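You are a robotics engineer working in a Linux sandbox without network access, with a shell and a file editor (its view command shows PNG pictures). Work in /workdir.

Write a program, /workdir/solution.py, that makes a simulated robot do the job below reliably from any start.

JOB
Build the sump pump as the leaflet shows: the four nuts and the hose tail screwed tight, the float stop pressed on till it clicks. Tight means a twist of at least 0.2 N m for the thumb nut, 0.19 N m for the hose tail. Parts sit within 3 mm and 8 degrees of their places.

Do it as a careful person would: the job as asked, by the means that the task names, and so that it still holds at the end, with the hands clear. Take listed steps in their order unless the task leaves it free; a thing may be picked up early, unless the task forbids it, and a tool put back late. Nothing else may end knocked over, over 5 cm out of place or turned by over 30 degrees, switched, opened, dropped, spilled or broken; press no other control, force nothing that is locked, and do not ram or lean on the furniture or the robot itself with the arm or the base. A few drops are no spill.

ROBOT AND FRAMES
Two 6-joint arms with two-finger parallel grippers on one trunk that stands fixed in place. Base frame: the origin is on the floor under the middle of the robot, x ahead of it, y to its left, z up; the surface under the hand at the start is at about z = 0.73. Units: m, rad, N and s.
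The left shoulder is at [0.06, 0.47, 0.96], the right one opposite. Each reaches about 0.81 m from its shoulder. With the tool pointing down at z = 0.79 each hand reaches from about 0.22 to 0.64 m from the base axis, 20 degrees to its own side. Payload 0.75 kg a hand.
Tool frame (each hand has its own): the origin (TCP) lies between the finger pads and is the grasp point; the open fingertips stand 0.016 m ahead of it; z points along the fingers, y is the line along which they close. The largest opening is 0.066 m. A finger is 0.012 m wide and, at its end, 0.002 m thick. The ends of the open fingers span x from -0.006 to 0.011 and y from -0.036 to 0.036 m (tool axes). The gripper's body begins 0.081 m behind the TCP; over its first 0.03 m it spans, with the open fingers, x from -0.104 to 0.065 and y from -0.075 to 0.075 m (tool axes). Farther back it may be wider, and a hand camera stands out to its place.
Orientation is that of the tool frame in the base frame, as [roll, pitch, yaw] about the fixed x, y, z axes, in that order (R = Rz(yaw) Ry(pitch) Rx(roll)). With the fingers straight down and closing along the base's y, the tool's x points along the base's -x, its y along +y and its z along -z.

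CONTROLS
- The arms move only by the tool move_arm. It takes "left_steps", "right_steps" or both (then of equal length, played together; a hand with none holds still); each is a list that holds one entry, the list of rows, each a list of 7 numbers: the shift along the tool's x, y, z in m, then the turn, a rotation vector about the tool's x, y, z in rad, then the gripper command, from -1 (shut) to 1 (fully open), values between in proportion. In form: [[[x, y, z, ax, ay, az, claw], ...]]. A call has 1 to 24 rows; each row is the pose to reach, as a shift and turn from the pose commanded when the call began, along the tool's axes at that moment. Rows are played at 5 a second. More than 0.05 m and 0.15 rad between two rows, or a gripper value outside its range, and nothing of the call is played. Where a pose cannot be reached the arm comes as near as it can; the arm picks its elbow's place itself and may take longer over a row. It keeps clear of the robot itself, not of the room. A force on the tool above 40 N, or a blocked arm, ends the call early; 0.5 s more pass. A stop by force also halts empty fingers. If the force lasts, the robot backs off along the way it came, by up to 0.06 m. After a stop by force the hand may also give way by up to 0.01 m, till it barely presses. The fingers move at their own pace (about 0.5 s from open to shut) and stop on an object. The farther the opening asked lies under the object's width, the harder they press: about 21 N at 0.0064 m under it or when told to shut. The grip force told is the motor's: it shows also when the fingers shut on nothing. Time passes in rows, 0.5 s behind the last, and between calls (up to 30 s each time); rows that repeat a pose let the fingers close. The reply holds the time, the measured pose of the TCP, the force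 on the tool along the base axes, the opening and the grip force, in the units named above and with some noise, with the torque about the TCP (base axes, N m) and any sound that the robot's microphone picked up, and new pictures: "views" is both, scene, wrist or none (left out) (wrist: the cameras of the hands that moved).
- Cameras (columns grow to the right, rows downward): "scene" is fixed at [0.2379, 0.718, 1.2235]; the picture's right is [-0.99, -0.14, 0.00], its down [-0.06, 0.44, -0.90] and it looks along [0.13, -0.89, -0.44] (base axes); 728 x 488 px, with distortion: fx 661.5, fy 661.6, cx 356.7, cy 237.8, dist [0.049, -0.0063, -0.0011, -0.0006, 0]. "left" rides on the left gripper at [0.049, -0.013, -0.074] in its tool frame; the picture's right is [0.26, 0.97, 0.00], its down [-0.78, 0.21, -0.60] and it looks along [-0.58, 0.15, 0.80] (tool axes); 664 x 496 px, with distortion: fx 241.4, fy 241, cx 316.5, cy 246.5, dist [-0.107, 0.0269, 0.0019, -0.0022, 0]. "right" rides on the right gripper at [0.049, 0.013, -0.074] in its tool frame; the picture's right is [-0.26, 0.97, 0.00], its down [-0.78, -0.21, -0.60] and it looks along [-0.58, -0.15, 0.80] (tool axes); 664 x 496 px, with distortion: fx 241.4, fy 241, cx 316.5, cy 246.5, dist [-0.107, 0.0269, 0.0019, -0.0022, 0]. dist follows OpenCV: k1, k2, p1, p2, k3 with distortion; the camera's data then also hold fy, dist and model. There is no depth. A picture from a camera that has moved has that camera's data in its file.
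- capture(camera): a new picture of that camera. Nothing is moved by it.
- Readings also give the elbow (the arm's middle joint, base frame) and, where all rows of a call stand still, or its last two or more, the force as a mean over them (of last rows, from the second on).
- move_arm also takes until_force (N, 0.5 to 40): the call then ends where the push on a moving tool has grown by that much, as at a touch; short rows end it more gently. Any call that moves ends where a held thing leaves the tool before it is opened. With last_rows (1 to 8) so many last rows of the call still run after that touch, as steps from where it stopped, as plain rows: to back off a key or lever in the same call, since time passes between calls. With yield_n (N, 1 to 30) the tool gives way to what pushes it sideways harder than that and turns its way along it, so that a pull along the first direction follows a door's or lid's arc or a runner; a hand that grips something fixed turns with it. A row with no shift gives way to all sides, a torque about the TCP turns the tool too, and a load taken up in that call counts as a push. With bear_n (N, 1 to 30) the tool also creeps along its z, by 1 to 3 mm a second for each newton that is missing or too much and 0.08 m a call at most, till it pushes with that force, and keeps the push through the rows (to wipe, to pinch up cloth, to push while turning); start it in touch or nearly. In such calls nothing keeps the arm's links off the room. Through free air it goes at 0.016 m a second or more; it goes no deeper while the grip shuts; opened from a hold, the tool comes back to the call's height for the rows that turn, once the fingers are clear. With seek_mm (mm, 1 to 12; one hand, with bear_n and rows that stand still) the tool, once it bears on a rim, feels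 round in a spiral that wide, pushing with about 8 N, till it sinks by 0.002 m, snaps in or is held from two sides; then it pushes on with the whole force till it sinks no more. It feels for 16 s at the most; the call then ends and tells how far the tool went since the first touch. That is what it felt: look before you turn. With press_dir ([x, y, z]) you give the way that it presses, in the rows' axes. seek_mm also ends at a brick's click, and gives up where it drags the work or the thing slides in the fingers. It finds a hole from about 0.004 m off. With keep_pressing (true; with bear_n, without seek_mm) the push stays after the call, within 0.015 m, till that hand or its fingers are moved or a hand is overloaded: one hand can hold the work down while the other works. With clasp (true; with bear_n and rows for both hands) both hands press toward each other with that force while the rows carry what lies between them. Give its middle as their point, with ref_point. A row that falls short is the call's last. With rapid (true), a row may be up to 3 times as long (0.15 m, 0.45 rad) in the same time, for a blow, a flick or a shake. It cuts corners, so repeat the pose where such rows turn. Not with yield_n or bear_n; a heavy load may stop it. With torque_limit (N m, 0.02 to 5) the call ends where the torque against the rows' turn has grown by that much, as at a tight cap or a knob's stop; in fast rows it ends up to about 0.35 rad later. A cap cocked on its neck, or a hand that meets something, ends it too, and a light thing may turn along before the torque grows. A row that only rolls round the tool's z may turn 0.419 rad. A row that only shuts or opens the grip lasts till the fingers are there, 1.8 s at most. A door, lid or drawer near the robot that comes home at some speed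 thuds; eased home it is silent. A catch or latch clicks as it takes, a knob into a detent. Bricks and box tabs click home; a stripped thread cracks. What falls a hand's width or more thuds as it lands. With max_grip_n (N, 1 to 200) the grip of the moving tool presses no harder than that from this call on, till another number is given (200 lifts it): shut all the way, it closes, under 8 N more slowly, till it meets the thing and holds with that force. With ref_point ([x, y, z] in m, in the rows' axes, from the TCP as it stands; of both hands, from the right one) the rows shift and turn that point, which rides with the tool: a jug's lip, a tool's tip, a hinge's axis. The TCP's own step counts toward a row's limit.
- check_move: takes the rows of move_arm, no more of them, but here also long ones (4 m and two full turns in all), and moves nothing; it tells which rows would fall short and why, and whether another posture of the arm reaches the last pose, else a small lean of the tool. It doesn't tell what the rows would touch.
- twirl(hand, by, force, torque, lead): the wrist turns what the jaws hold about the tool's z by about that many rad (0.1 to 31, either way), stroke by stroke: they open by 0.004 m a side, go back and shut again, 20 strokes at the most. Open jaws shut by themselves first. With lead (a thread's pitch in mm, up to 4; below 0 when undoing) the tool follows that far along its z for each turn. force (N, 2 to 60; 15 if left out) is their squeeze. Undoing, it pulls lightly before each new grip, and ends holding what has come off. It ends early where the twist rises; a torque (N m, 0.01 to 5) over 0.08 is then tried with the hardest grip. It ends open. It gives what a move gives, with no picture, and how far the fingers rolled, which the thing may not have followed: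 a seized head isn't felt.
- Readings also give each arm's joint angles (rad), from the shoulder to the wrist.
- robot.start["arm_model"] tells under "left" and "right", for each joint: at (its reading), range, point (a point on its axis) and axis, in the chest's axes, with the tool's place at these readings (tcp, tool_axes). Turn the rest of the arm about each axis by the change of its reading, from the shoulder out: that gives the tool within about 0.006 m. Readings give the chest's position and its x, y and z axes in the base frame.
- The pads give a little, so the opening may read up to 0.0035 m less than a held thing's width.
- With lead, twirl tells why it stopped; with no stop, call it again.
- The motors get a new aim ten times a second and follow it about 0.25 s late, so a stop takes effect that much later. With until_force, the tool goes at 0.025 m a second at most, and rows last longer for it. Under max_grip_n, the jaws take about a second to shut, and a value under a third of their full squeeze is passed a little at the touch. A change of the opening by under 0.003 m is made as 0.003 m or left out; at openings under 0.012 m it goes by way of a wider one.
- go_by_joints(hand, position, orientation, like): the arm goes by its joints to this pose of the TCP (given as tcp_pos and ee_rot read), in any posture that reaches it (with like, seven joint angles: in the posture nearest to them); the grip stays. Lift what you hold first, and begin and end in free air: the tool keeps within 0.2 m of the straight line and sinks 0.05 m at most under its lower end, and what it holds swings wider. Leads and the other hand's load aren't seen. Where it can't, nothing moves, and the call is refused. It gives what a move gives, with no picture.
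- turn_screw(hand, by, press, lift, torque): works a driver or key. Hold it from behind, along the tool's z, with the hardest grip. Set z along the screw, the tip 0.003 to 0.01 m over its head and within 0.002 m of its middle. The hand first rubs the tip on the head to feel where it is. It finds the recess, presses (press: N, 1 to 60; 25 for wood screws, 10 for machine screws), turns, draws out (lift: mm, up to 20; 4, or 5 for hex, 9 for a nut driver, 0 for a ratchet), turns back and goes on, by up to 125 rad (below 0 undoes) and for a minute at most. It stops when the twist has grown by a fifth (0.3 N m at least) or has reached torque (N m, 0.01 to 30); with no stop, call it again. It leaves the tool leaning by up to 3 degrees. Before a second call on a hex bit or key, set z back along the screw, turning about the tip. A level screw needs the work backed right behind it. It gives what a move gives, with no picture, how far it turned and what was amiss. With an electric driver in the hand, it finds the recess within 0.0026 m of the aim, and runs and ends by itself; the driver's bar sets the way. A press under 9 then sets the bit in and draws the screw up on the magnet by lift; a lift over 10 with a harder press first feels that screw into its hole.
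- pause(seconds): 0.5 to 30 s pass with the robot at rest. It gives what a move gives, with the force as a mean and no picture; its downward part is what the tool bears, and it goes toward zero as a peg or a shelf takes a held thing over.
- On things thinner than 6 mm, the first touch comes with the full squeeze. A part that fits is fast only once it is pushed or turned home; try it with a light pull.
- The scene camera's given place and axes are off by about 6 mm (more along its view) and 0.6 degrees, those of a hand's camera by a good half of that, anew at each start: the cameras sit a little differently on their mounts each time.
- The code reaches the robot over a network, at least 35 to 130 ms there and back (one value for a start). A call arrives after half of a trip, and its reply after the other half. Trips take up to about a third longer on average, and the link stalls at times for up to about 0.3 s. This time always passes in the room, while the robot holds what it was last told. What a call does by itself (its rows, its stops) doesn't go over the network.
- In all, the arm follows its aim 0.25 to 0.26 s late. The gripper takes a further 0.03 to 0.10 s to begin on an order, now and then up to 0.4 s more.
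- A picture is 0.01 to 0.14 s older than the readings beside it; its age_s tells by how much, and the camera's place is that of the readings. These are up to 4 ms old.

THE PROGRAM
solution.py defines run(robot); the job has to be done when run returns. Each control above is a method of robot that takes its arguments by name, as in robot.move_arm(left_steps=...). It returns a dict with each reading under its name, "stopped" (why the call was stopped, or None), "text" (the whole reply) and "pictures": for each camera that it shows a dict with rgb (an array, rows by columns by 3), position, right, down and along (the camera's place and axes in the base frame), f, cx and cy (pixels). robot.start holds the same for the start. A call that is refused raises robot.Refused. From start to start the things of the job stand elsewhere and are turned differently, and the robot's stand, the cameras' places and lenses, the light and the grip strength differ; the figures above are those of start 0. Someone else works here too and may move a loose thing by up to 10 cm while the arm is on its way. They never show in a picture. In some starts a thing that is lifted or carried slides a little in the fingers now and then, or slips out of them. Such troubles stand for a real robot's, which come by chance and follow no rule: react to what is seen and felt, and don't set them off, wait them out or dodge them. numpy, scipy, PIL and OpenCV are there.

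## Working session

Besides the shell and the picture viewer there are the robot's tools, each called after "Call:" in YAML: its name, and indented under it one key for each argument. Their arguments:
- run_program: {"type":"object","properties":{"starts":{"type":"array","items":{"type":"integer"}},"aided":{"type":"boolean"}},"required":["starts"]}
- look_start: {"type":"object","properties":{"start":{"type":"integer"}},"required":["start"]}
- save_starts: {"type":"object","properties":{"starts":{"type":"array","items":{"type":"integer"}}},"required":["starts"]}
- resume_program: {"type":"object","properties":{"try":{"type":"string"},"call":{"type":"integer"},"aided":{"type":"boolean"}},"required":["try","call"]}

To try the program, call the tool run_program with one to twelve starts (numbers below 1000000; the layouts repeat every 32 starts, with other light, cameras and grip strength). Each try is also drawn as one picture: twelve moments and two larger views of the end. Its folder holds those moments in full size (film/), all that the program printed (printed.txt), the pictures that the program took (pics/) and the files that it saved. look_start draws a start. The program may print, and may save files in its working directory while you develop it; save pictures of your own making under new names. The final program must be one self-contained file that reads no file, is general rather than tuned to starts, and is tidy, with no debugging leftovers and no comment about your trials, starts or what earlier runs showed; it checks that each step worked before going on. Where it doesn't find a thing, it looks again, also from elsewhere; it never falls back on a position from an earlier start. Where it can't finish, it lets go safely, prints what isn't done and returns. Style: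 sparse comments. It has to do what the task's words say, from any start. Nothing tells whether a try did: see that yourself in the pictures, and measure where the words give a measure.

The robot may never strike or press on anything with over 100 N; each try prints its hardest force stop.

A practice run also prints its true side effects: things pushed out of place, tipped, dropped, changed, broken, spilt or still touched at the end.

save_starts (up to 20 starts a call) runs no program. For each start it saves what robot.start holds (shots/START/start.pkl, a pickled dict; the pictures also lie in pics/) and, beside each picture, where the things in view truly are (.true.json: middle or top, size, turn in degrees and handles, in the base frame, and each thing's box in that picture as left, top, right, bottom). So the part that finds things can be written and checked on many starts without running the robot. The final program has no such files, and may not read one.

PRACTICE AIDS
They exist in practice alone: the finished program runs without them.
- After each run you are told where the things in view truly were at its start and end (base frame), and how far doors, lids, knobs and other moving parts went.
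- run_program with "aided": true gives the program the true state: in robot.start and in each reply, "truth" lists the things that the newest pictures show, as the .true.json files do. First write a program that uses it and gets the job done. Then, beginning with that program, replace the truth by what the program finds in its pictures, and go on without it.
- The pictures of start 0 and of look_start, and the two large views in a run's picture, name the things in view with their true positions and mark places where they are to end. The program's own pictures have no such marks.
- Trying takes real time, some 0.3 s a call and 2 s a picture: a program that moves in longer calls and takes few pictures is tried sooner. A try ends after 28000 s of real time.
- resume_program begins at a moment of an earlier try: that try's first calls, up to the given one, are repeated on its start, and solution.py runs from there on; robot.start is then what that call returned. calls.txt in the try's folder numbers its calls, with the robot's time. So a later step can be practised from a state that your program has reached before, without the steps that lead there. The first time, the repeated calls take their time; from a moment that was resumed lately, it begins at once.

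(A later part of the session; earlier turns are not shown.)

Call:
run_program:
  starts: [1,4,5,8,11,13,14,15,18,23,24,27]
  aided: true

```text
start 1: the program ran to its end; ended at 138 s after 78 calls; force stops 0; side effects: none; picture: runs/037_start1/film.png
truly, at the start (base frame, m): pump foot middle [0.402, -0.032, 0.794], turned -90.0 degrees; inlet screen middle [0.524, 0.08, 0.75], turned 148.0 degrees; ceramic shaft middle [0.547, 0.022, 0.779], turned -90.0 degrees; thrust bush middle [0.299, 0.166, 0.746], turned -25.0 degrees; pump casing middle [0.517, 0.257, 0.764], turned 73.0 degrees; impeller middle [0.519, -0.099, 0.764], turned 45.0 degrees; casing seal middle [0.541, -0.188, 0.754], turned -90.0 degrees; pump motor middle [0.512, -0.354, 0.781], turned -132.0 degrees; stud washer middle [0.403, 0.135, 0.751], turned -90.0 degrees; stud washer middle [0.403, 0.187, 0.751], turned -90.0 degrees; stud washer middle [0.348, 0.135, 0.751], turned -90.0 degrees; stud washer middle [0.348, 0.187, 0.751], turned -90.0 degrees; check valve middle [0.304, 0.1, 0.759], turned -1.0 degrees; switch float middle [0.331, -0.422, 0.76], turned -15.0 degrees; thumb nut middle [0.259, -0.141, 0.739], turned -144.0 degrees; thumb nut middle [0.26, -0.013, 0.743], turned 90.0 degrees
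truly, at the end (base frame, m): pump foot middle [0.402, -0.032, 0.794], turned -90.0 degrees; inlet screen middle [0.524, 0.08, 0.75], turned 148.0 degrees; ceramic shaft middle [0.547, 0.022, 0.779], turned -90.0 degrees; thrust bush middle [0.299, 0.166, 0.746], turned -25.0 degrees; pump casing middle [0.517, 0.257, 0.764], turned 73.0 degrees; impeller middle [0.519, -0.099, 0.764], turned 45.0 degrees; casing seal middle [0.541, -0.188, 0.754], turned -90.0 degrees; pump motor middle [0.512, -0.354, 0.781], turned -132.0 degrees; stud washer middle [0.403, 0.135, 0.751], turned -90.0 degrees; stud washer middle [0.403, 0.187, 0.751], turned -90.0 degrees; stud washer middle [0.348, 0.135, 0.751], turned -90.0 degrees; stud washer middle [0.348, 0.187, 0.751], turned -90.0 degrees; check valve middle [0.304, 0.1, 0.759], turned -1.0 degrees; switch float middle [0.331, -0.422, 0.76], turned -15.0 degrees; thumb nut middle [0.259, -0.141, 0.739], turned -144.0 degrees; thumb nut middle [0.26, -0.013, 0.743], turned 90.0 degrees

start 4: the program ran to its end; ended at 135 s after 78 calls; force stops 0; side effects: none; picture: runs/037_start4/film.png
truly, at the start (base frame, m): pump foot middle [0.453, 0.025, 0.794], turned -90.0 degrees; inlet screen middle [0.598, 0.15, 0.75], turned -90.0 degrees; ceramic shaft middle [0.598, 0.08, 0.779], turned -90.0 degrees; thrust bush middle [0.526, 0.171, 0.746], turned 131.0 degrees; pump casing middle [0.565, 0.292, 0.764], turned 108.0 degrees; impeller middle [0.324, 0.067, 0.764], turned 19.0 degrees; casing seal middle [0.593, -0.13, 0.754], turned -90.0 degrees; pump motor middle [0.573, -0.303, 0.781], turned 81.0 degrees; stud washer middle [0.453, 0.192, 0.751], turned -90.0 degrees; stud washer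 middle [0.453, 0.244, 0.751], turned -90.0 degrees; stud washer middle [0.398, 0.192, 0.751], turned -90.0 degrees; stud washer middle [0.398, 0.244, 0.751], turned -90.0 degrees; check valve middle [0.289, 0.154, 0.737], turned -78.0 degrees; switch float middle [0.284, -0.332, 0.751], turned 87.0 degrees; thumb nut middle [0.324, -0.062, 0.749], turned -24.0 degrees; thumb nut middle [0.507, -0.188, 0.749], turned -52.0 degrees
truly, at the end (base frame, m): pump foot middle [0.453, 0.025, 0.794], turned -90.0 degrees; inlet screen middle [0.598, 0.15, 0.75], turned -90.0 degrees; ceramic shaft middle [0.598, 0.08, 0.779], turned -90.0 degrees; thrust bush middle [0.526, 0.171, 0.746], turned 131.0 degrees; pump casing middle [0.565, 0.292, 0.764], turned 108.0 degrees; impeller middle [0.324, 0.067, 0.764], turned 19.0 degrees; casing seal middle [0.593, -0.13, 0.754], turned -90.0 degrees; pump motor middle [0.573, -0.303, 0.781], turned 81.0 degrees; stud washer middle [0.453, 0.192, 0.751], turned -90.0 degrees; stud washer middle [0.453, 0.244, 0.751], turned -90.0 degrees; stud washer middle [0.398, 0.192, 0.751], turned -90.0 degrees; stud washer middle [0.398, 0.244, 0.751], turned -90.0 degrees; check valve middle [0.289, 0.154, 0.737], turned -78.0 degrees; switch float middle [0.284, -0.332, 0.751], turned 87.0 degrees; thumb nut middle [0.324, -0.062, 0.749], turned -24.0 degrees; thumb nut middle [0.507, -0.188, 0.749], turned -52.0 degrees

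start 5: the program ran to its end; ended at 130 s after 73 calls; force stops 0; side effects: none; picture: runs/037_start5/film.png
truly, at the start (base frame, m): pump foot middle [0.453, -0.175, 0.794], turned -90.0 degrees; inlet screen middle [0.329, -0.089, 0.75], turned 39.0 degrees; ceramic shaft middle [0.598, -0.12, 0.779], turned -90.0 degrees; thrust bush middle [0.601, -0.328, 0.746], turned 19.0 degrees; pump casing middle [0.558, 0.095, 0.764], turned -90.0 degrees; impeller middle [0.617, -0.18, 0.764], turned 38.0 degrees; casing seal middle [0.593, -0.33, 0.754], turned -90.0 degrees; pump motor middle [0.596, -0.506, 0.781], turned -93.0 degrees; stud washer middle [0.453, -0.008, 0.751], turned -90.0 degrees; stud washer middle [0.453, 0.044, 0.751], turned -90.0 degrees; stud washer middle [0.398, -0.008, 0.751], turned -90.0 degrees; stud washer middle [0.398, 0.044, 0.751], turned -90.0 degrees; check valve middle [0.401, 0.181, 0.759], turned -103.0 degrees; switch float middle [0.433, -0.616, 0.751], turned -2.0 degrees; thumb nut middle [0.551, -0.212, 0.749], turned -106.0 degrees; thumb nut middle [0.627, -0.266, 0.749], turned -88.0 degrees
truly, at the end (base frame, m): pump foot middle [0.453, -0.175, 0.794], turned -90.0 degrees; inlet screen middle [0.329, -0.089, 0.75], turned 39.0 degrees; ceramic shaft middle [0.598, -0.12, 0.779], turned -90.0 degrees; thrust bush middle [0.601, -0.328, 0.746], turned 19.0 degrees; pump casing middle [0.558, 0.095, 0.764], turned -90.0 degrees; impeller middle [0.617, -0.18, 0.764], turned 38.0 degrees; casing seal middle [0.593, -0.33, 0.754], turned -90.0 degrees; pump motor middle [0.596, -0.506, 0.781], turned -93.0 degrees; stud washer middle [0.453, 0.044, 0.751], turned -90.0 degrees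; stud washer middle [0.398, 0.044, 0.751], turned -90.0 degrees; check valve middle [0.401, 0.181, 0.759], turned -103.0 degrees; switch float middle [0.433, -0.616, 0.751], turned -2.0 degrees; thumb nut middle [0.551, -0.212, 0.749], turned -106.0 degrees; thumb nut middle [0.627, -0.266, 0.749], turned -88.0 degrees; thumb nut middle [0.477, -0.402, 0.749], turned 180.0 degrees; thumb nut middle [0.312, -0.382, 0.739], turned 175.0 degrees

start 8: the program ran to its end; ended at 142 s after 80 calls; force stops 0; side effects: none; picture: runs/037_start8/film.png
truly, at the start (base frame, m): pump foot middle [0.361, -0.008, 0.794], turned -175.0 degrees; inlet screen middle [0.356, 0.122, 0.75], turned 129.0 degrees; ceramic shaft middle [0.548, 0.08, 0.779], turned -90.0 degrees; thrust bush middle [0.588, 0.06, 0.746], turned 162.0 degrees; pump casing middle [0.57, 0.348, 0.764], turned -140.0 degrees; impeller middle [0.282, -0.196, 0.764], turned -73.0 degrees; casing seal middle [0.543, -0.13, 0.754], turned -90.0 degrees; pump motor middle [0.529, -0.31, 0.781], turned -74.0 degrees; stud washer middle [0.403, 0.192, 0.751], turned -90.0 degrees; stud washer middle [0.403, 0.244, 0.751], turned -90.0 degrees; stud washer middle [0.348, 0.192, 0.751], turned -90.0 degrees; stud washer middle [0.348, 0.244, 0.751], turned -90.0 degrees; check valve middle [0.246, 0.122, 0.737], turned -43.0 degrees; switch float middle [0.369, -0.325, 0.76], turned -135.0 degrees; thumb nut middle [0.568, -0.017, 0.749], turned 127.0 degrees; thumb nut middle [0.448, 0.124, 0.749], turned 17.0 degrees
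truly, at the end (base frame, m): pump foot middle [0.361, -0.008, 0.794], turned -175.0 degrees; inlet screen middle [0.356, 0.122, 0.75], turned 129.0 degrees; ceramic shaft middle [0.548, 0.08, 0.779], turned -90.0 degrees; thrust bush middle [0.588, 0.06, 0.746], turned 162.0 degrees; pump casing middle [0.57, 0.348, 0.764], turned -140.0 degrees; impeller middle [0.282, -0.196, 0.764], turned -73.0 degrees; casing seal middle [0.543, -0.13, 0.754], turned -90.0 degrees; pump motor middle [0.529, -0.31, 0.781], turned -74.0 degrees; stud washer middle [0.403, 0.192, 0.751], turned -90.0 degrees; stud washer middle [0.403, 0.244, 0.751], turned -90.0 degrees; stud washer middle [0.348, 0.192, 0.751], turned -90.0 degrees; stud washer middle [0.348, 0.244, 0.751], turned -90.0 degrees; check valve middle [0.246, 0.122, 0.737], turned -43.0 degrees; switch float middle [0.369, -0.325, 0.76], turned -135.0 degrees; thumb nut middle [0.568, -0.017, 0.749], turned 127.0 degrees; thumb nut middle [0.448, 0.124, 0.749], turned 17.0 degrees

start 11: the program ran to its end; ended at 132 s after 78 calls; force stops 0; side effects: none; picture: runs/037_start11/film.png
truly, at the start (base frame, m): pump foot middle [0.357, -0.026, 0.794], turned 70.0 degrees; inlet screen middle [0.517, 0.17, 0.75], turned 90.0 degrees; ceramic shaft middle [0.592, 0.024, 0.779], turned -90.0 degrees; thrust bush middle [0.355, -0.229, 0.746], turned 11.0 degrees; pump casing middle [0.587, 0.318, 0.764], turned -92.0 degrees; impeller middle [0.604, -0.107, 0.764], turned -10.0 degrees; casing seal middle [0.587, -0.186, 0.754], turned -90.0 degrees; pump motor middle [0.626, -0.322, 0.781], turned 177.0 degrees; stud washer middle [0.447, 0.136, 0.751], turned -90.0 degrees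; stud washer middle [0.447, 0.188, 0.751], turned -90.0 degrees; stud washer middle [0.392, 0.136, 0.751], turned -90.0 degrees; stud washer middle [0.392, 0.188, 0.751], turned -90.0 degrees; check valve middle [0.363, 0.314, 0.759], turned 141.0 degrees; switch float middle [0.512, -0.137, 0.76], turned -90.0 degrees; thumb nut middle [0.457, -0.445, 0.741], turned 40.0 degrees; thumb nut middle [0.303, -0.384, 0.743], turned 88.0 degrees
truly, at the end (base frame, m): pump foot middle [0.357, -0.026, 0.794], turned 70.0 degrees; inlet screen middle [0.517, 0.17, 0.75], turned 90.0 degrees; ceramic shaft middle [0.592, 0.024, 0.779], turned -90.0 degrees; thrust bush middle [0.355, -0.229, 0.746], turned 11.0 degrees; pump casing middle [0.587, 0.318, 0.764], turned -92.0 degrees; casing seal middle [0.587, -0.186, 0.754], turned -90.0 degrees; pump motor middle [0.626, -0.322, 0.781], turned 177.0 degrees; stud washer middle [0.447, 0.136, 0.751], turned -90.0 degrees; stud washer middle [0.447, 0.188, 0.751], turned -90.0 degrees; stud washer middle [0.392, 0.136, 0.751], turned -90.0 degrees; check valve middle [0.363, 0.314, 0.759], turned 141.0 degrees; switch float middle [0.512, -0.137, 0.76], turned -90.0 degrees; thumb nut middle [0.457, -0.445, 0.741], turned 40.0 degrees; thumb nut middle [0.303, -0.384, 0.743], turned 88.0 degrees; thumb nut middle [0.565, -0.042, 0.749], turned -123.0 degrees; thumb nut middle [0.398, -0.199, 0.749], turned 149.0 degrees

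start 13: the program ran to its end; ended at 112 s after 70 calls; force stops 0; side effects: none; picture: runs/037_start13/film.png
truly, at the start (base frame, m): pump foot middle [0.506, -0.16, 0.794], turned 82.0 degrees; inlet screen middle [0.362, 0.051, 0.747], turned 116.0 degrees; ceramic shaft middle [0.648, -0.12, 0.779], turned -90.0 degrees; thrust bush middle [0.571, 0.034, 0.746], turned -166.0 degrees; pump casing middle [0.661, 0.169, 0.764], turned 50.0 degrees; impeller middle [0.377, -0.254, 0.764], turned 48.0 degrees; casing seal middle [0.643, -0.33, 0.754], turned -90.0 degrees; pump motor middle [0.683, -0.477, 0.781], turned 163.0 degrees; stud washer middle [0.503, -0.008, 0.751], turned -90.0 degrees; stud washer middle [0.503, 0.044, 0.751], turned -90.0 degrees; stud washer middle [0.448, -0.008, 0.751], turned -90.0 degrees; stud washer middle [0.448, 0.044, 0.751], turned -90.0 degrees; check valve middle [0.363, -0.127, 0.747], turned -13.0 degrees; switch float middle [0.528, -0.541, 0.76], turned 52.0 degrees; thumb nut middle [0.381, -0.418, 0.749], turned -128.0 degrees; thumb nut middle [0.437, -0.471, 0.749], turned -93.0 degrees
truly, at the end (base frame, m): pump foot middle [0.506, -0.16, 0.794], turned 82.0 degrees; inlet screen middle [0.362, 0.051, 0.747], turned 116.0 degrees; ceramic shaft middle [0.648, -0.12, 0.779], turned -90.0 degrees; thrust bush middle [0.571, 0.034, 0.746], turned -166.0 degrees; pump casing middle [0.661, 0.169, 0.764], turned 50.0 degrees; impeller middle [0.377, -0.254, 0.764], turned 48.0 degrees; casing seal middle [0.643, -0.33, 0.754], turned -90.0 degrees; pump motor middle [0.683, -0.477, 0.781], turned 163.0 degrees; stud washer middle [0.503, -0.008, 0.751], turned -90.0 degrees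; stud washer middle [0.503, 0.044, 0.751], turned -90.0 degrees; stud washer middle [0.448, -0.008, 0.751], turned -90.0 degrees; stud washer middle [0.448, 0.044, 0.751], turned -90.0 degrees; check valve middle [0.363, -0.127, 0.747], turned -13.0 degrees; switch float middle [0.528, -0.541, 0.76], turned 52.0 degrees; thumb nut middle [0.381, -0.418, 0.749], turned -128.0 degrees; thumb nut middle [0.437, -0.471, 0.749], turned -93.0 degrees

start 14: the program ran to its end; ended at 136 s after 79 calls; force stops 0; side effects: none; picture: runs/037_start14/film.png
truly, at the start (base frame, m): pump foot middle [0.481, -0.099, 0.794], turned -87.0 degrees; inlet screen middle [0.529, 0.101, 0.75], turned -173.0 degrees; ceramic shaft middle [0.622, -0.036, 0.779], turned -87.0 degrees; thrust bush middle [0.579, -0.085, 0.746], turned 113.0 degrees; pump casing middle [0.663, 0.212, 0.763], turned -87.0 degrees; impeller middle [0.488, -0.283, 0.764], turned -180.0 degrees; casing seal middle [0.629, -0.246, 0.754], turned -87.0 degrees; pump motor middle [0.644, -0.44, 0.781], turned 66.0 degrees; stud washer middle [0.472, 0.068, 0.751], turned -87.0 degrees; stud washer middle [0.469, 0.12, 0.751], turned -87.0 degrees; stud washer middle [0.417, 0.065, 0.751], turned -87.0 degrees; stud washer middle [0.414, 0.117, 0.751], turned -87.0 degrees; check valve middle [0.487, 0.246, 0.759], turned -69.0 degrees; switch float middle [0.469, -0.395, 0.76], turned 150.0 degrees; thumb nut middle [0.38, -0.09, 0.749], turned 92.0 degrees; thumb nut middle [0.353, -0.37, 0.743], turned 91.0 degrees
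truly, at the end (base frame, m): pump foot middle [0.481, -0.099, 0.794], turned -87.0 degrees; inlet screen middle [0.529, 0.101, 0.75], turned -173.0 degrees; ceramic shaft middle [0.622, -0.036, 0.779], turned -87.0 degrees; thrust bush middle [0.579, -0.085, 0.746], turned 113.0 degrees; pump casing middle [0.663, 0.212, 0.763], turned -87.0 degrees; impeller middle [0.488, -0.283, 0.764], turned -180.0 degrees; pump motor middle [0.644, -0.44, 0.781], turned 66.0 degrees; stud washer middle [0.472, 0.068, 0.751], turned -87.0 degrees; stud washer middle [0.469, 0.12, 0.751], turned -87.0 degrees; stud washer middle [0.417, 0.065, 0.751], turned -87.0 degrees; stud washer middle [0.414, 0.117, 0.751], turned -87.0 degrees; check valve middle [0.487, 0.246, 0.759], turned -69.0 degrees; switch float middle [0.469, -0.395, 0.76], turned 150.0 degrees; thumb nut middle [0.38, -0.09, 0.749], turned 92.0 degrees; thumb nut middle [0.353, -0.37, 0.743], turned 91.0 degrees; thumb nut middle [0.362, 0.034, 0.749], turned 138.0 degrees

start 15: the program ran to its end; ended at 141 s after 80 calls; force stops 0; side effects: none; picture: runs/037_start15/film.png
truly, at the start (base frame, m): pump foot middle [0.453, -0.075, 0.794], turned -90.0 degrees; inlet screen middle [0.597, 0.051, 0.75], turned -90.0 degrees; ceramic shaft middle [0.597, -0.019, 0.779], turned -90.0 degrees; thrust bush middle [0.623, 0.117, 0.746], turned -13.0 degrees; pump casing middle [0.485, 0.295, 0.764], turned 116.0 degrees; impeller middle [0.306, -0.299, 0.759], turned -155.0 degrees; casing seal middle [0.593, -0.229, 0.754], turned -90.0 degrees; pump motor middle [0.66, -0.386, 0.779], turned 76.0 degrees; stud washer middle [0.452, 0.092, 0.751], turned -90.0 degrees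; stud washer middle [0.452, 0.144, 0.751], turned -90.0 degrees; stud washer middle [0.397, 0.092, 0.751], turned -90.0 degrees; stud washer middle [0.397, 0.144, 0.751], turned -90.0 degrees; check valve middle [0.35, 0.139, 0.759], turned -180.0 degrees; switch float middle [0.348, -0.388, 0.76], turned 114.0 degrees; thumb nut middle [0.365, -0.451, 0.749], turned -6.0 degrees; thumb nut middle [0.329, -0.222, 0.749], turned -98.0 degrees
truly, at the end (base frame, m): pump foot middle [0.453, -0.075, 0.794], turned -90.0 degrees; inlet screen middle [0.597, 0.051, 0.75], turned -90.0 degrees; ceramic shaft middle [0.597, -0.019, 0.779], turned -90.0 degrees; thrust bush middle [0.623, 0.117, 0.746], turned -13.0 degrees; pump casing middle [0.485, 0.295, 0.764], turned 116.0 degrees; impeller middle [0.306, -0.299, 0.759], turned -155.0 degrees; casing seal middle [0.593, -0.229, 0.754], turned -90.0 degrees; pump motor middle [0.66, -0.386, 0.779], turned 76.0 degrees; stud washer middle [0.452, 0.092, 0.751], turned -90.0 degrees; stud washer middle [0.452, 0.144, 0.751], turned -90.0 degrees; stud washer middle [0.397, 0.092, 0.751], turned -90.0 degrees; stud washer middle [0.397, 0.144, 0.751], turned -90.0 degrees; check valve middle [0.35, 0.139, 0.759], turned -180.0 degrees; switch float middle [0.348, -0.388, 0.76], turned 114.0 degrees; thumb nut middle [0.365, -0.451, 0.749], turned -6.0 degrees; thumb nut middle [0.329, -0.222, 0.749], turned -98.0 degrees

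start 18: the program ran to its end; ended at 132 s after 77 calls; force stops 0; side effects: none; picture: runs/037_start18/film.png
truly, at the start (base frame, m): pump foot middle [0.403, -0.075, 0.794], turned -90.0 degrees; inlet screen middle [0.529, 0.049, 0.75], turned -180.0 degrees; ceramic shaft middle [0.548, -0.02, 0.779], turned -90.0 degrees; thrust bush middle [0.31, 0.037, 0.746], turned 178.0 degrees; pump casing middle [0.519, 0.192, 0.764], turned -109.0 degrees; impeller middle [0.543, -0.14, 0.764], turned -90.0 degrees; casing seal middle [0.543, -0.23, 0.754], turned -90.0 degrees; pump motor middle [0.513, -0.365, 0.781], turned -90.0 degrees; stud washer middle [0.403, 0.092, 0.751], turned -90.0 degrees; stud washer middle [0.403, 0.144, 0.751], turned -90.0 degrees; stud washer middle [0.348, 0.092, 0.751], turned -90.0 degrees; stud washer middle [0.348, 0.144, 0.751], turned -90.0 degrees; check valve middle [0.233, 0.216, 0.737], turned -102.0 degrees; switch float middle [0.47, -0.475, 0.76], turned 127.0 degrees; thumb nut middle [0.383, -0.459, 0.749], turned 74.0 degrees; thumb nut middle [0.264, -0.221, 0.742], turned 66.0 degrees
truly, at the end (base frame, m): pump foot middle [0.403, -0.075, 0.794], turned -90.0 degrees; inlet screen middle [0.529, 0.049, 0.75], turned -180.0 degrees; ceramic shaft middle [0.548, -0.02, 0.779], turned -90.0 degrees; thrust bush middle [0.31, 0.037, 0.746], turned 178.0 degrees; pump casing middle [0.519, 0.192, 0.764], turned -109.0 degrees; impeller middle [0.543, -0.14, 0.764], turned -90.0 degrees; casing seal middle [0.543, -0.23, 0.754], turned -90.0 degrees; pump motor middle [0.513, -0.365, 0.781], turned -90.0 degrees; stud washer middle [0.403, 0.092, 0.751], turned -90.0 degrees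; stud washer middle [0.403, 0.144, 0.751], turned -90.0 degrees; stud washer middle [0.348, 0.092, 0.751], turned -90.0 degrees; stud washer middle [0.348, 0.144, 0.751], turned -90.0 degrees; check valve middle [0.233, 0.216, 0.737], turned -102.0 degrees; switch float middle [0.47, -0.475, 0.76], turned 127.0 degrees; thumb nut middle [0.383, -0.459, 0.749], turned 74.0 degrees; thumb nut middle [0.264, -0.221, 0.742], turned 66.0 degrees

start 23: the program ran to its end; ended at 134 s after 77 calls; force stops 0; side effects: none; picture: runs/037_start23/film.png
truly, at the start (base frame, m): pump foot middle [0.46, -0.102, 0.794], turned 10.0 degrees; inlet screen middle [0.627, 0.102, 0.75], turned -17.0 degrees; ceramic shaft middle [0.648, 0.03, 0.779], turned -90.0 degrees; thrust bush middle [0.381, 0.105, 0.746], turned -31.0 degrees; pump casing middle [0.645, 0.303, 0.764], turned 129.0 degrees; impeller middle [0.659, -0.057, 0.764], turned 99.0 degrees; casing seal middle [0.643, -0.18, 0.754], turned -90.0 degrees; pump motor middle [0.63, -0.317, 0.781], turned 0.0 degrees; stud washer middle [0.503, 0.142, 0.751], turned -90.0 degrees; stud washer middle [0.503, 0.194, 0.751], turned -90.0 degrees; stud washer middle [0.448, 0.142, 0.751], turned -90.0 degrees; stud washer middle [0.448, 0.194, 0.751], turned -90.0 degrees; check valve middle [0.54, 0.132, 0.759], turned 47.0 degrees; switch float middle [0.355, -0.232, 0.753], turned -15.0 degrees; thumb nut middle [0.436, -0.444, 0.743], turned -178.0 degrees; thumb nut middle [0.418, -0.354, 0.749], turned -179.0 degrees
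truly, at the end (base frame, m): pump foot middle [0.46, -0.102, 0.794], turned 10.0 degrees; inlet screen middle [0.627, 0.102, 0.75], turned -17.0 degrees; ceramic shaft middle [0.648, 0.03, 0.779], turned -90.0 degrees; thrust bush middle [0.381, 0.105, 0.746], turned -31.0 degrees; pump casing middle [0.645, 0.303, 0.764], turned 129.0 degrees; impeller middle [0.659, -0.057, 0.764], turned 99.0 degrees; casing seal middle [0.643, -0.18, 0.754], turned -90.0 degrees; pump motor middle [0.63, -0.317, 0.781], turned 0.0 degrees; stud washer middle [0.503, 0.142, 0.751], turned -90.0 degrees; stud washer middle [0.503, 0.194, 0.751], turned -90.0 degrees; stud washer middle [0.448, 0.142, 0.751], turned -90.0 degrees; stud washer middle [0.448, 0.194, 0.751], turned -90.0 degrees; check valve middle [0.54, 0.132, 0.759], turned 47.0 degrees; switch float middle [0.355, -0.232, 0.753], turned -15.0 degrees; thumb nut middle [0.436, -0.444, 0.743], turned -178.0 degrees; thumb nut middle [0.418, -0.354, 0.749], turned -179.0 degrees

start 24: the program ran to its end; ended at 133 s after 80 calls; force stops 0; side effects: none; picture: runs/037_start24/film.png
truly, at the start (base frame, m): pump foot middle [0.491, 0.035, 0.794], turned -91.0 degrees; inlet screen middle [0.637, 0.159, 0.75], turned -91.0 degrees; ceramic shaft middle [0.637, 0.089, 0.779], turned -91.0 degrees; thrust bush middle [0.353, -0.166, 0.738], turned -91.0 degrees; pump casing middle [0.65, 0.376, 0.764], turned -61.0 degrees; impeller middle [0.631, -0.031, 0.764], turned -91.0 degrees; casing seal middle [0.63, -0.121, 0.754], turned -91.0 degrees; pump motor middle [0.657, -0.29, 0.781], turned 50.0 degrees; stud washer middle [0.493, 0.202, 0.751], turned -91.0 degrees; stud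 washer middle [0.493, 0.254, 0.751], turned -91.0 degrees; stud washer middle [0.438, 0.203, 0.751], turned -91.0 degrees; stud washer middle [0.438, 0.255, 0.751], turned -91.0 degrees; check valve middle [0.372, 0.244, 0.759], turned -53.0 degrees; switch float middle [0.49, -0.18, 0.76], turned -90.0 degrees; thumb nut middle [0.487, -0.241, 0.749], turned -158.0 degrees; thumb nut middle [0.378, -0.088, 0.749], turned 12.0 degrees
truly, at the end (base frame, m): pump foot middle [0.491, 0.035, 0.794], turned -91.0 degrees; inlet screen middle [0.637, 0.159, 0.75], turned -91.0 degrees; ceramic shaft middle [0.637, 0.089, 0.779], turned -91.0 degrees; thrust bush middle [0.353, -0.166, 0.738], turned -91.0 degrees; pump casing middle [0.65, 0.376, 0.764], turned -61.0 degrees; impeller middle [0.631, -0.031, 0.764], turned -91.0 degrees; casing seal middle [0.63, -0.121, 0.754], turned -91.0 degrees; pump motor middle [0.657, -0.29, 0.781], turned 50.0 degrees; stud washer middle [0.493, 0.202, 0.751], turned -91.0 degrees; stud washer middle [0.493, 0.254, 0.751], turned -91.0 degrees; stud washer middle [0.438, 0.203, 0.751], turned -91.0 degrees; stud washer middle [0.438, 0.255, 0.751], turned -91.0 degrees; check valve middle [0.372, 0.244, 0.759], turned -53.0 degrees; switch float middle [0.49, -0.18, 0.76], turned -90.0 degrees; thumb nut middle [0.487, -0.241, 0.749], turned -158.0 degrees; thumb nut middle [0.378, -0.088, 0.749], turned 12.0 degrees

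start 27: the program ran to its end; ended at 131 s after 78 calls; force stops 0; side effects: none; picture: runs/037_start27/film.png
truly, at the start (base frame, m): pump foot middle [0.386, 0.036, 0.793], turned -175.0 degrees; inlet screen middle [0.597, 0.106, 0.75], turned -90.0 degrees; ceramic shaft middle [0.597, 0.036, 0.779], turned -90.0 degrees; thrust bush middle [0.507, -0.124, 0.746], turned -112.0 degrees; pump casing middle [0.497, 0.37, 0.764], turned -92.0 degrees; impeller middle [0.431, -0.087, 0.764], turned -180.0 degrees; casing seal middle [0.592, -0.174, 0.754], turned -90.0 degrees; pump motor middle [0.495, -0.432, 0.78], turned 41.0 degrees; stud washer middle [0.452, 0.149, 0.751], turned -90.0 degrees; stud washer middle [0.452, 0.201, 0.751], turned -90.0 degrees; stud washer middle [0.397, 0.149, 0.751], turned -90.0 degrees; stud washer middle [0.397, 0.201, 0.751], turned -90.0 degrees; check valve middle [0.349, 0.158, 0.759], turned 0.0 degrees; switch float middle [0.521, -0.177, 0.76], turned -21.0 degrees; thumb nut middle [0.651, -0.32, 0.739], turned -9.0 degrees; thumb nut middle [0.307, -0.204, 0.743], turned 94.0 degrees
truly, at the end (base frame, m): pump foot middle [0.386, 0.036, 0.793], turned -175.0 degrees; inlet screen middle [0.597, 0.106, 0.75], turned -90.0 degrees; ceramic shaft middle [0.597, 0.036, 0.779], turned -90.0 degrees; thrust bush middle [0.507, -0.124, 0.746], turned -112.0 degrees; pump casing middle [0.497, 0.37, 0.764], turned -92.0 degrees; impeller middle [0.431, -0.087, 0.764], turned -180.0 degrees; casing seal middle [0.592, -0.174, 0.754], turned -90.0 degrees; pump motor middle [0.495, -0.432, 0.78], turned 41.0 degrees; stud washer middle [0.452, 0.149, 0.751], turned -90.0 degrees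; stud washer middle [0.452, 0.201, 0.751], turned -90.0 degrees; stud washer middle [0.397, 0.149, 0.751], turned -90.0 degrees; stud washer middle [0.397, 0.201, 0.751], turned -90.0 degrees; check valve middle [0.349, 0.158, 0.759], turned 0.0 degrees; switch float middle [0.521, -0.177, 0.76], turned -21.0 degrees; thumb nut middle [0.651, -0.32, 0.739], turned -9.0 degrees; thumb nut middle [0.307, -0.204, 0.743], turned 94.0 degrees
```

```bash
cd /workdir; grep -h "surveyed" runs/037*/log.txt; for d in runs/037*; do stat -c '%w %y %n' $d/log.pkl | cut -c12-19,47-56,72-; done; cat /tmp/mon.txt | paste - - - | awk '{print $1,$4,$(NF-2)}' | head -40 | paste - - - -
```

```text
[55] surveyed 118.62 4.52 105.50
[54] surveyed 113.05 4.28 97.70
[47] surveyed 95.67 3.75 80.30
[55] surveyed 115.95 4.49 100.40
[56] surveyed 121.34 4.49 105.00
[54] surveyed 114.83 4.64 100.70
[53] surveyed 111.53 4.32 99.10
[57] surveyed 120.65 5.13 101.10
[55] surveyed 123.08 4.51 99.20
[54] surveyed 119.57 4.58 99.70
[50] surveyed 110.83 4.00 95.20
[56] surveyed 124.65 4.92 103.40
10:02:53 10:05:17. runs/037_start1/log.pkl
10:01:52 10:04:15. runs/037_start11/log.pkl
10:02:48 10:04:49. runs/037_start13/log.pkl
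10:01:52 10:04:19. runs/037_start14/log.pkl
10:02:19 10:04:50. runs/037_start15/log.pkl
10:02:51 10:05:13. runs/037_start18/log.pkl
10:02:53 10:05:15. runs/037_start23/log.pkl
10:01:53 10:04:22. runs/037_start24/log.pkl
10:02:18 10:04:47. runs/037_start27/log.pkl
10:02:21 10:04:51. runs/037_start4/log.pkl
10:02:20 10:04:38. runs/037_start5/log.pkl
10:01:53 10:04:31. runs/037_start8/log.pkl
10:00:49 255 0.12,	10:01:09 246 0.09,	10:01:29 238 0.06,	10:01:49 236 0.04,
10:02:09 615 0.09,	10:02:29 985 0.56,	10:02:49 1138 0.48,	10:03:09 1484 0.77,
10:03:29 1644 0.84,	10:03:49 1830 0.81,	10:04:09 1980 0.83,	10:04:29 1644 0.94,
10:04:49 1144 0.98,	10:05:09 819 0.70,	10:05:30 369 0.50,	
```

```bash
cd /workdir; ls; wc -l src/*.py dev/*.py; cat solution.py
```

```text
dev
pics
runs
shots
solution.py
src
start0
tools_truth.py
   89 src/a_geom.py
  184 src/b_shape.py
  133 src/c_vision.py
   47 src/d_kin.py
  267 src/e_hand.py
  121 src/f_parts.py
   68 src/g_scene.py
   93 src/h_bench.py
  161 src/j_handling.py
   26 dev/base0.py
   18 dev/cam.py
    8 dev/closeups.py
   24 dev/collect1.py
   23 dev/collect2.py
   21 dev/collect3.py
   53 dev/errfit.py
   37 dev/finger_geo.py
    9 dev/fits.py
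   26 dev/foot_geo.py
   40 dev/geo.py
   45 dev/hooks.py
   52 dev/lib.py
   24 dev/mont.py
    9 dev/offline.py
   19 dev/plot.py
   47 dev/put1.py
   22 dev/rec.py
   35 dev/sagfit.py
   12 dev/seed0.py
   46 dev/xarm.py
 1759 total
exec(open('/workdir/dev/collect3.py').read())
```

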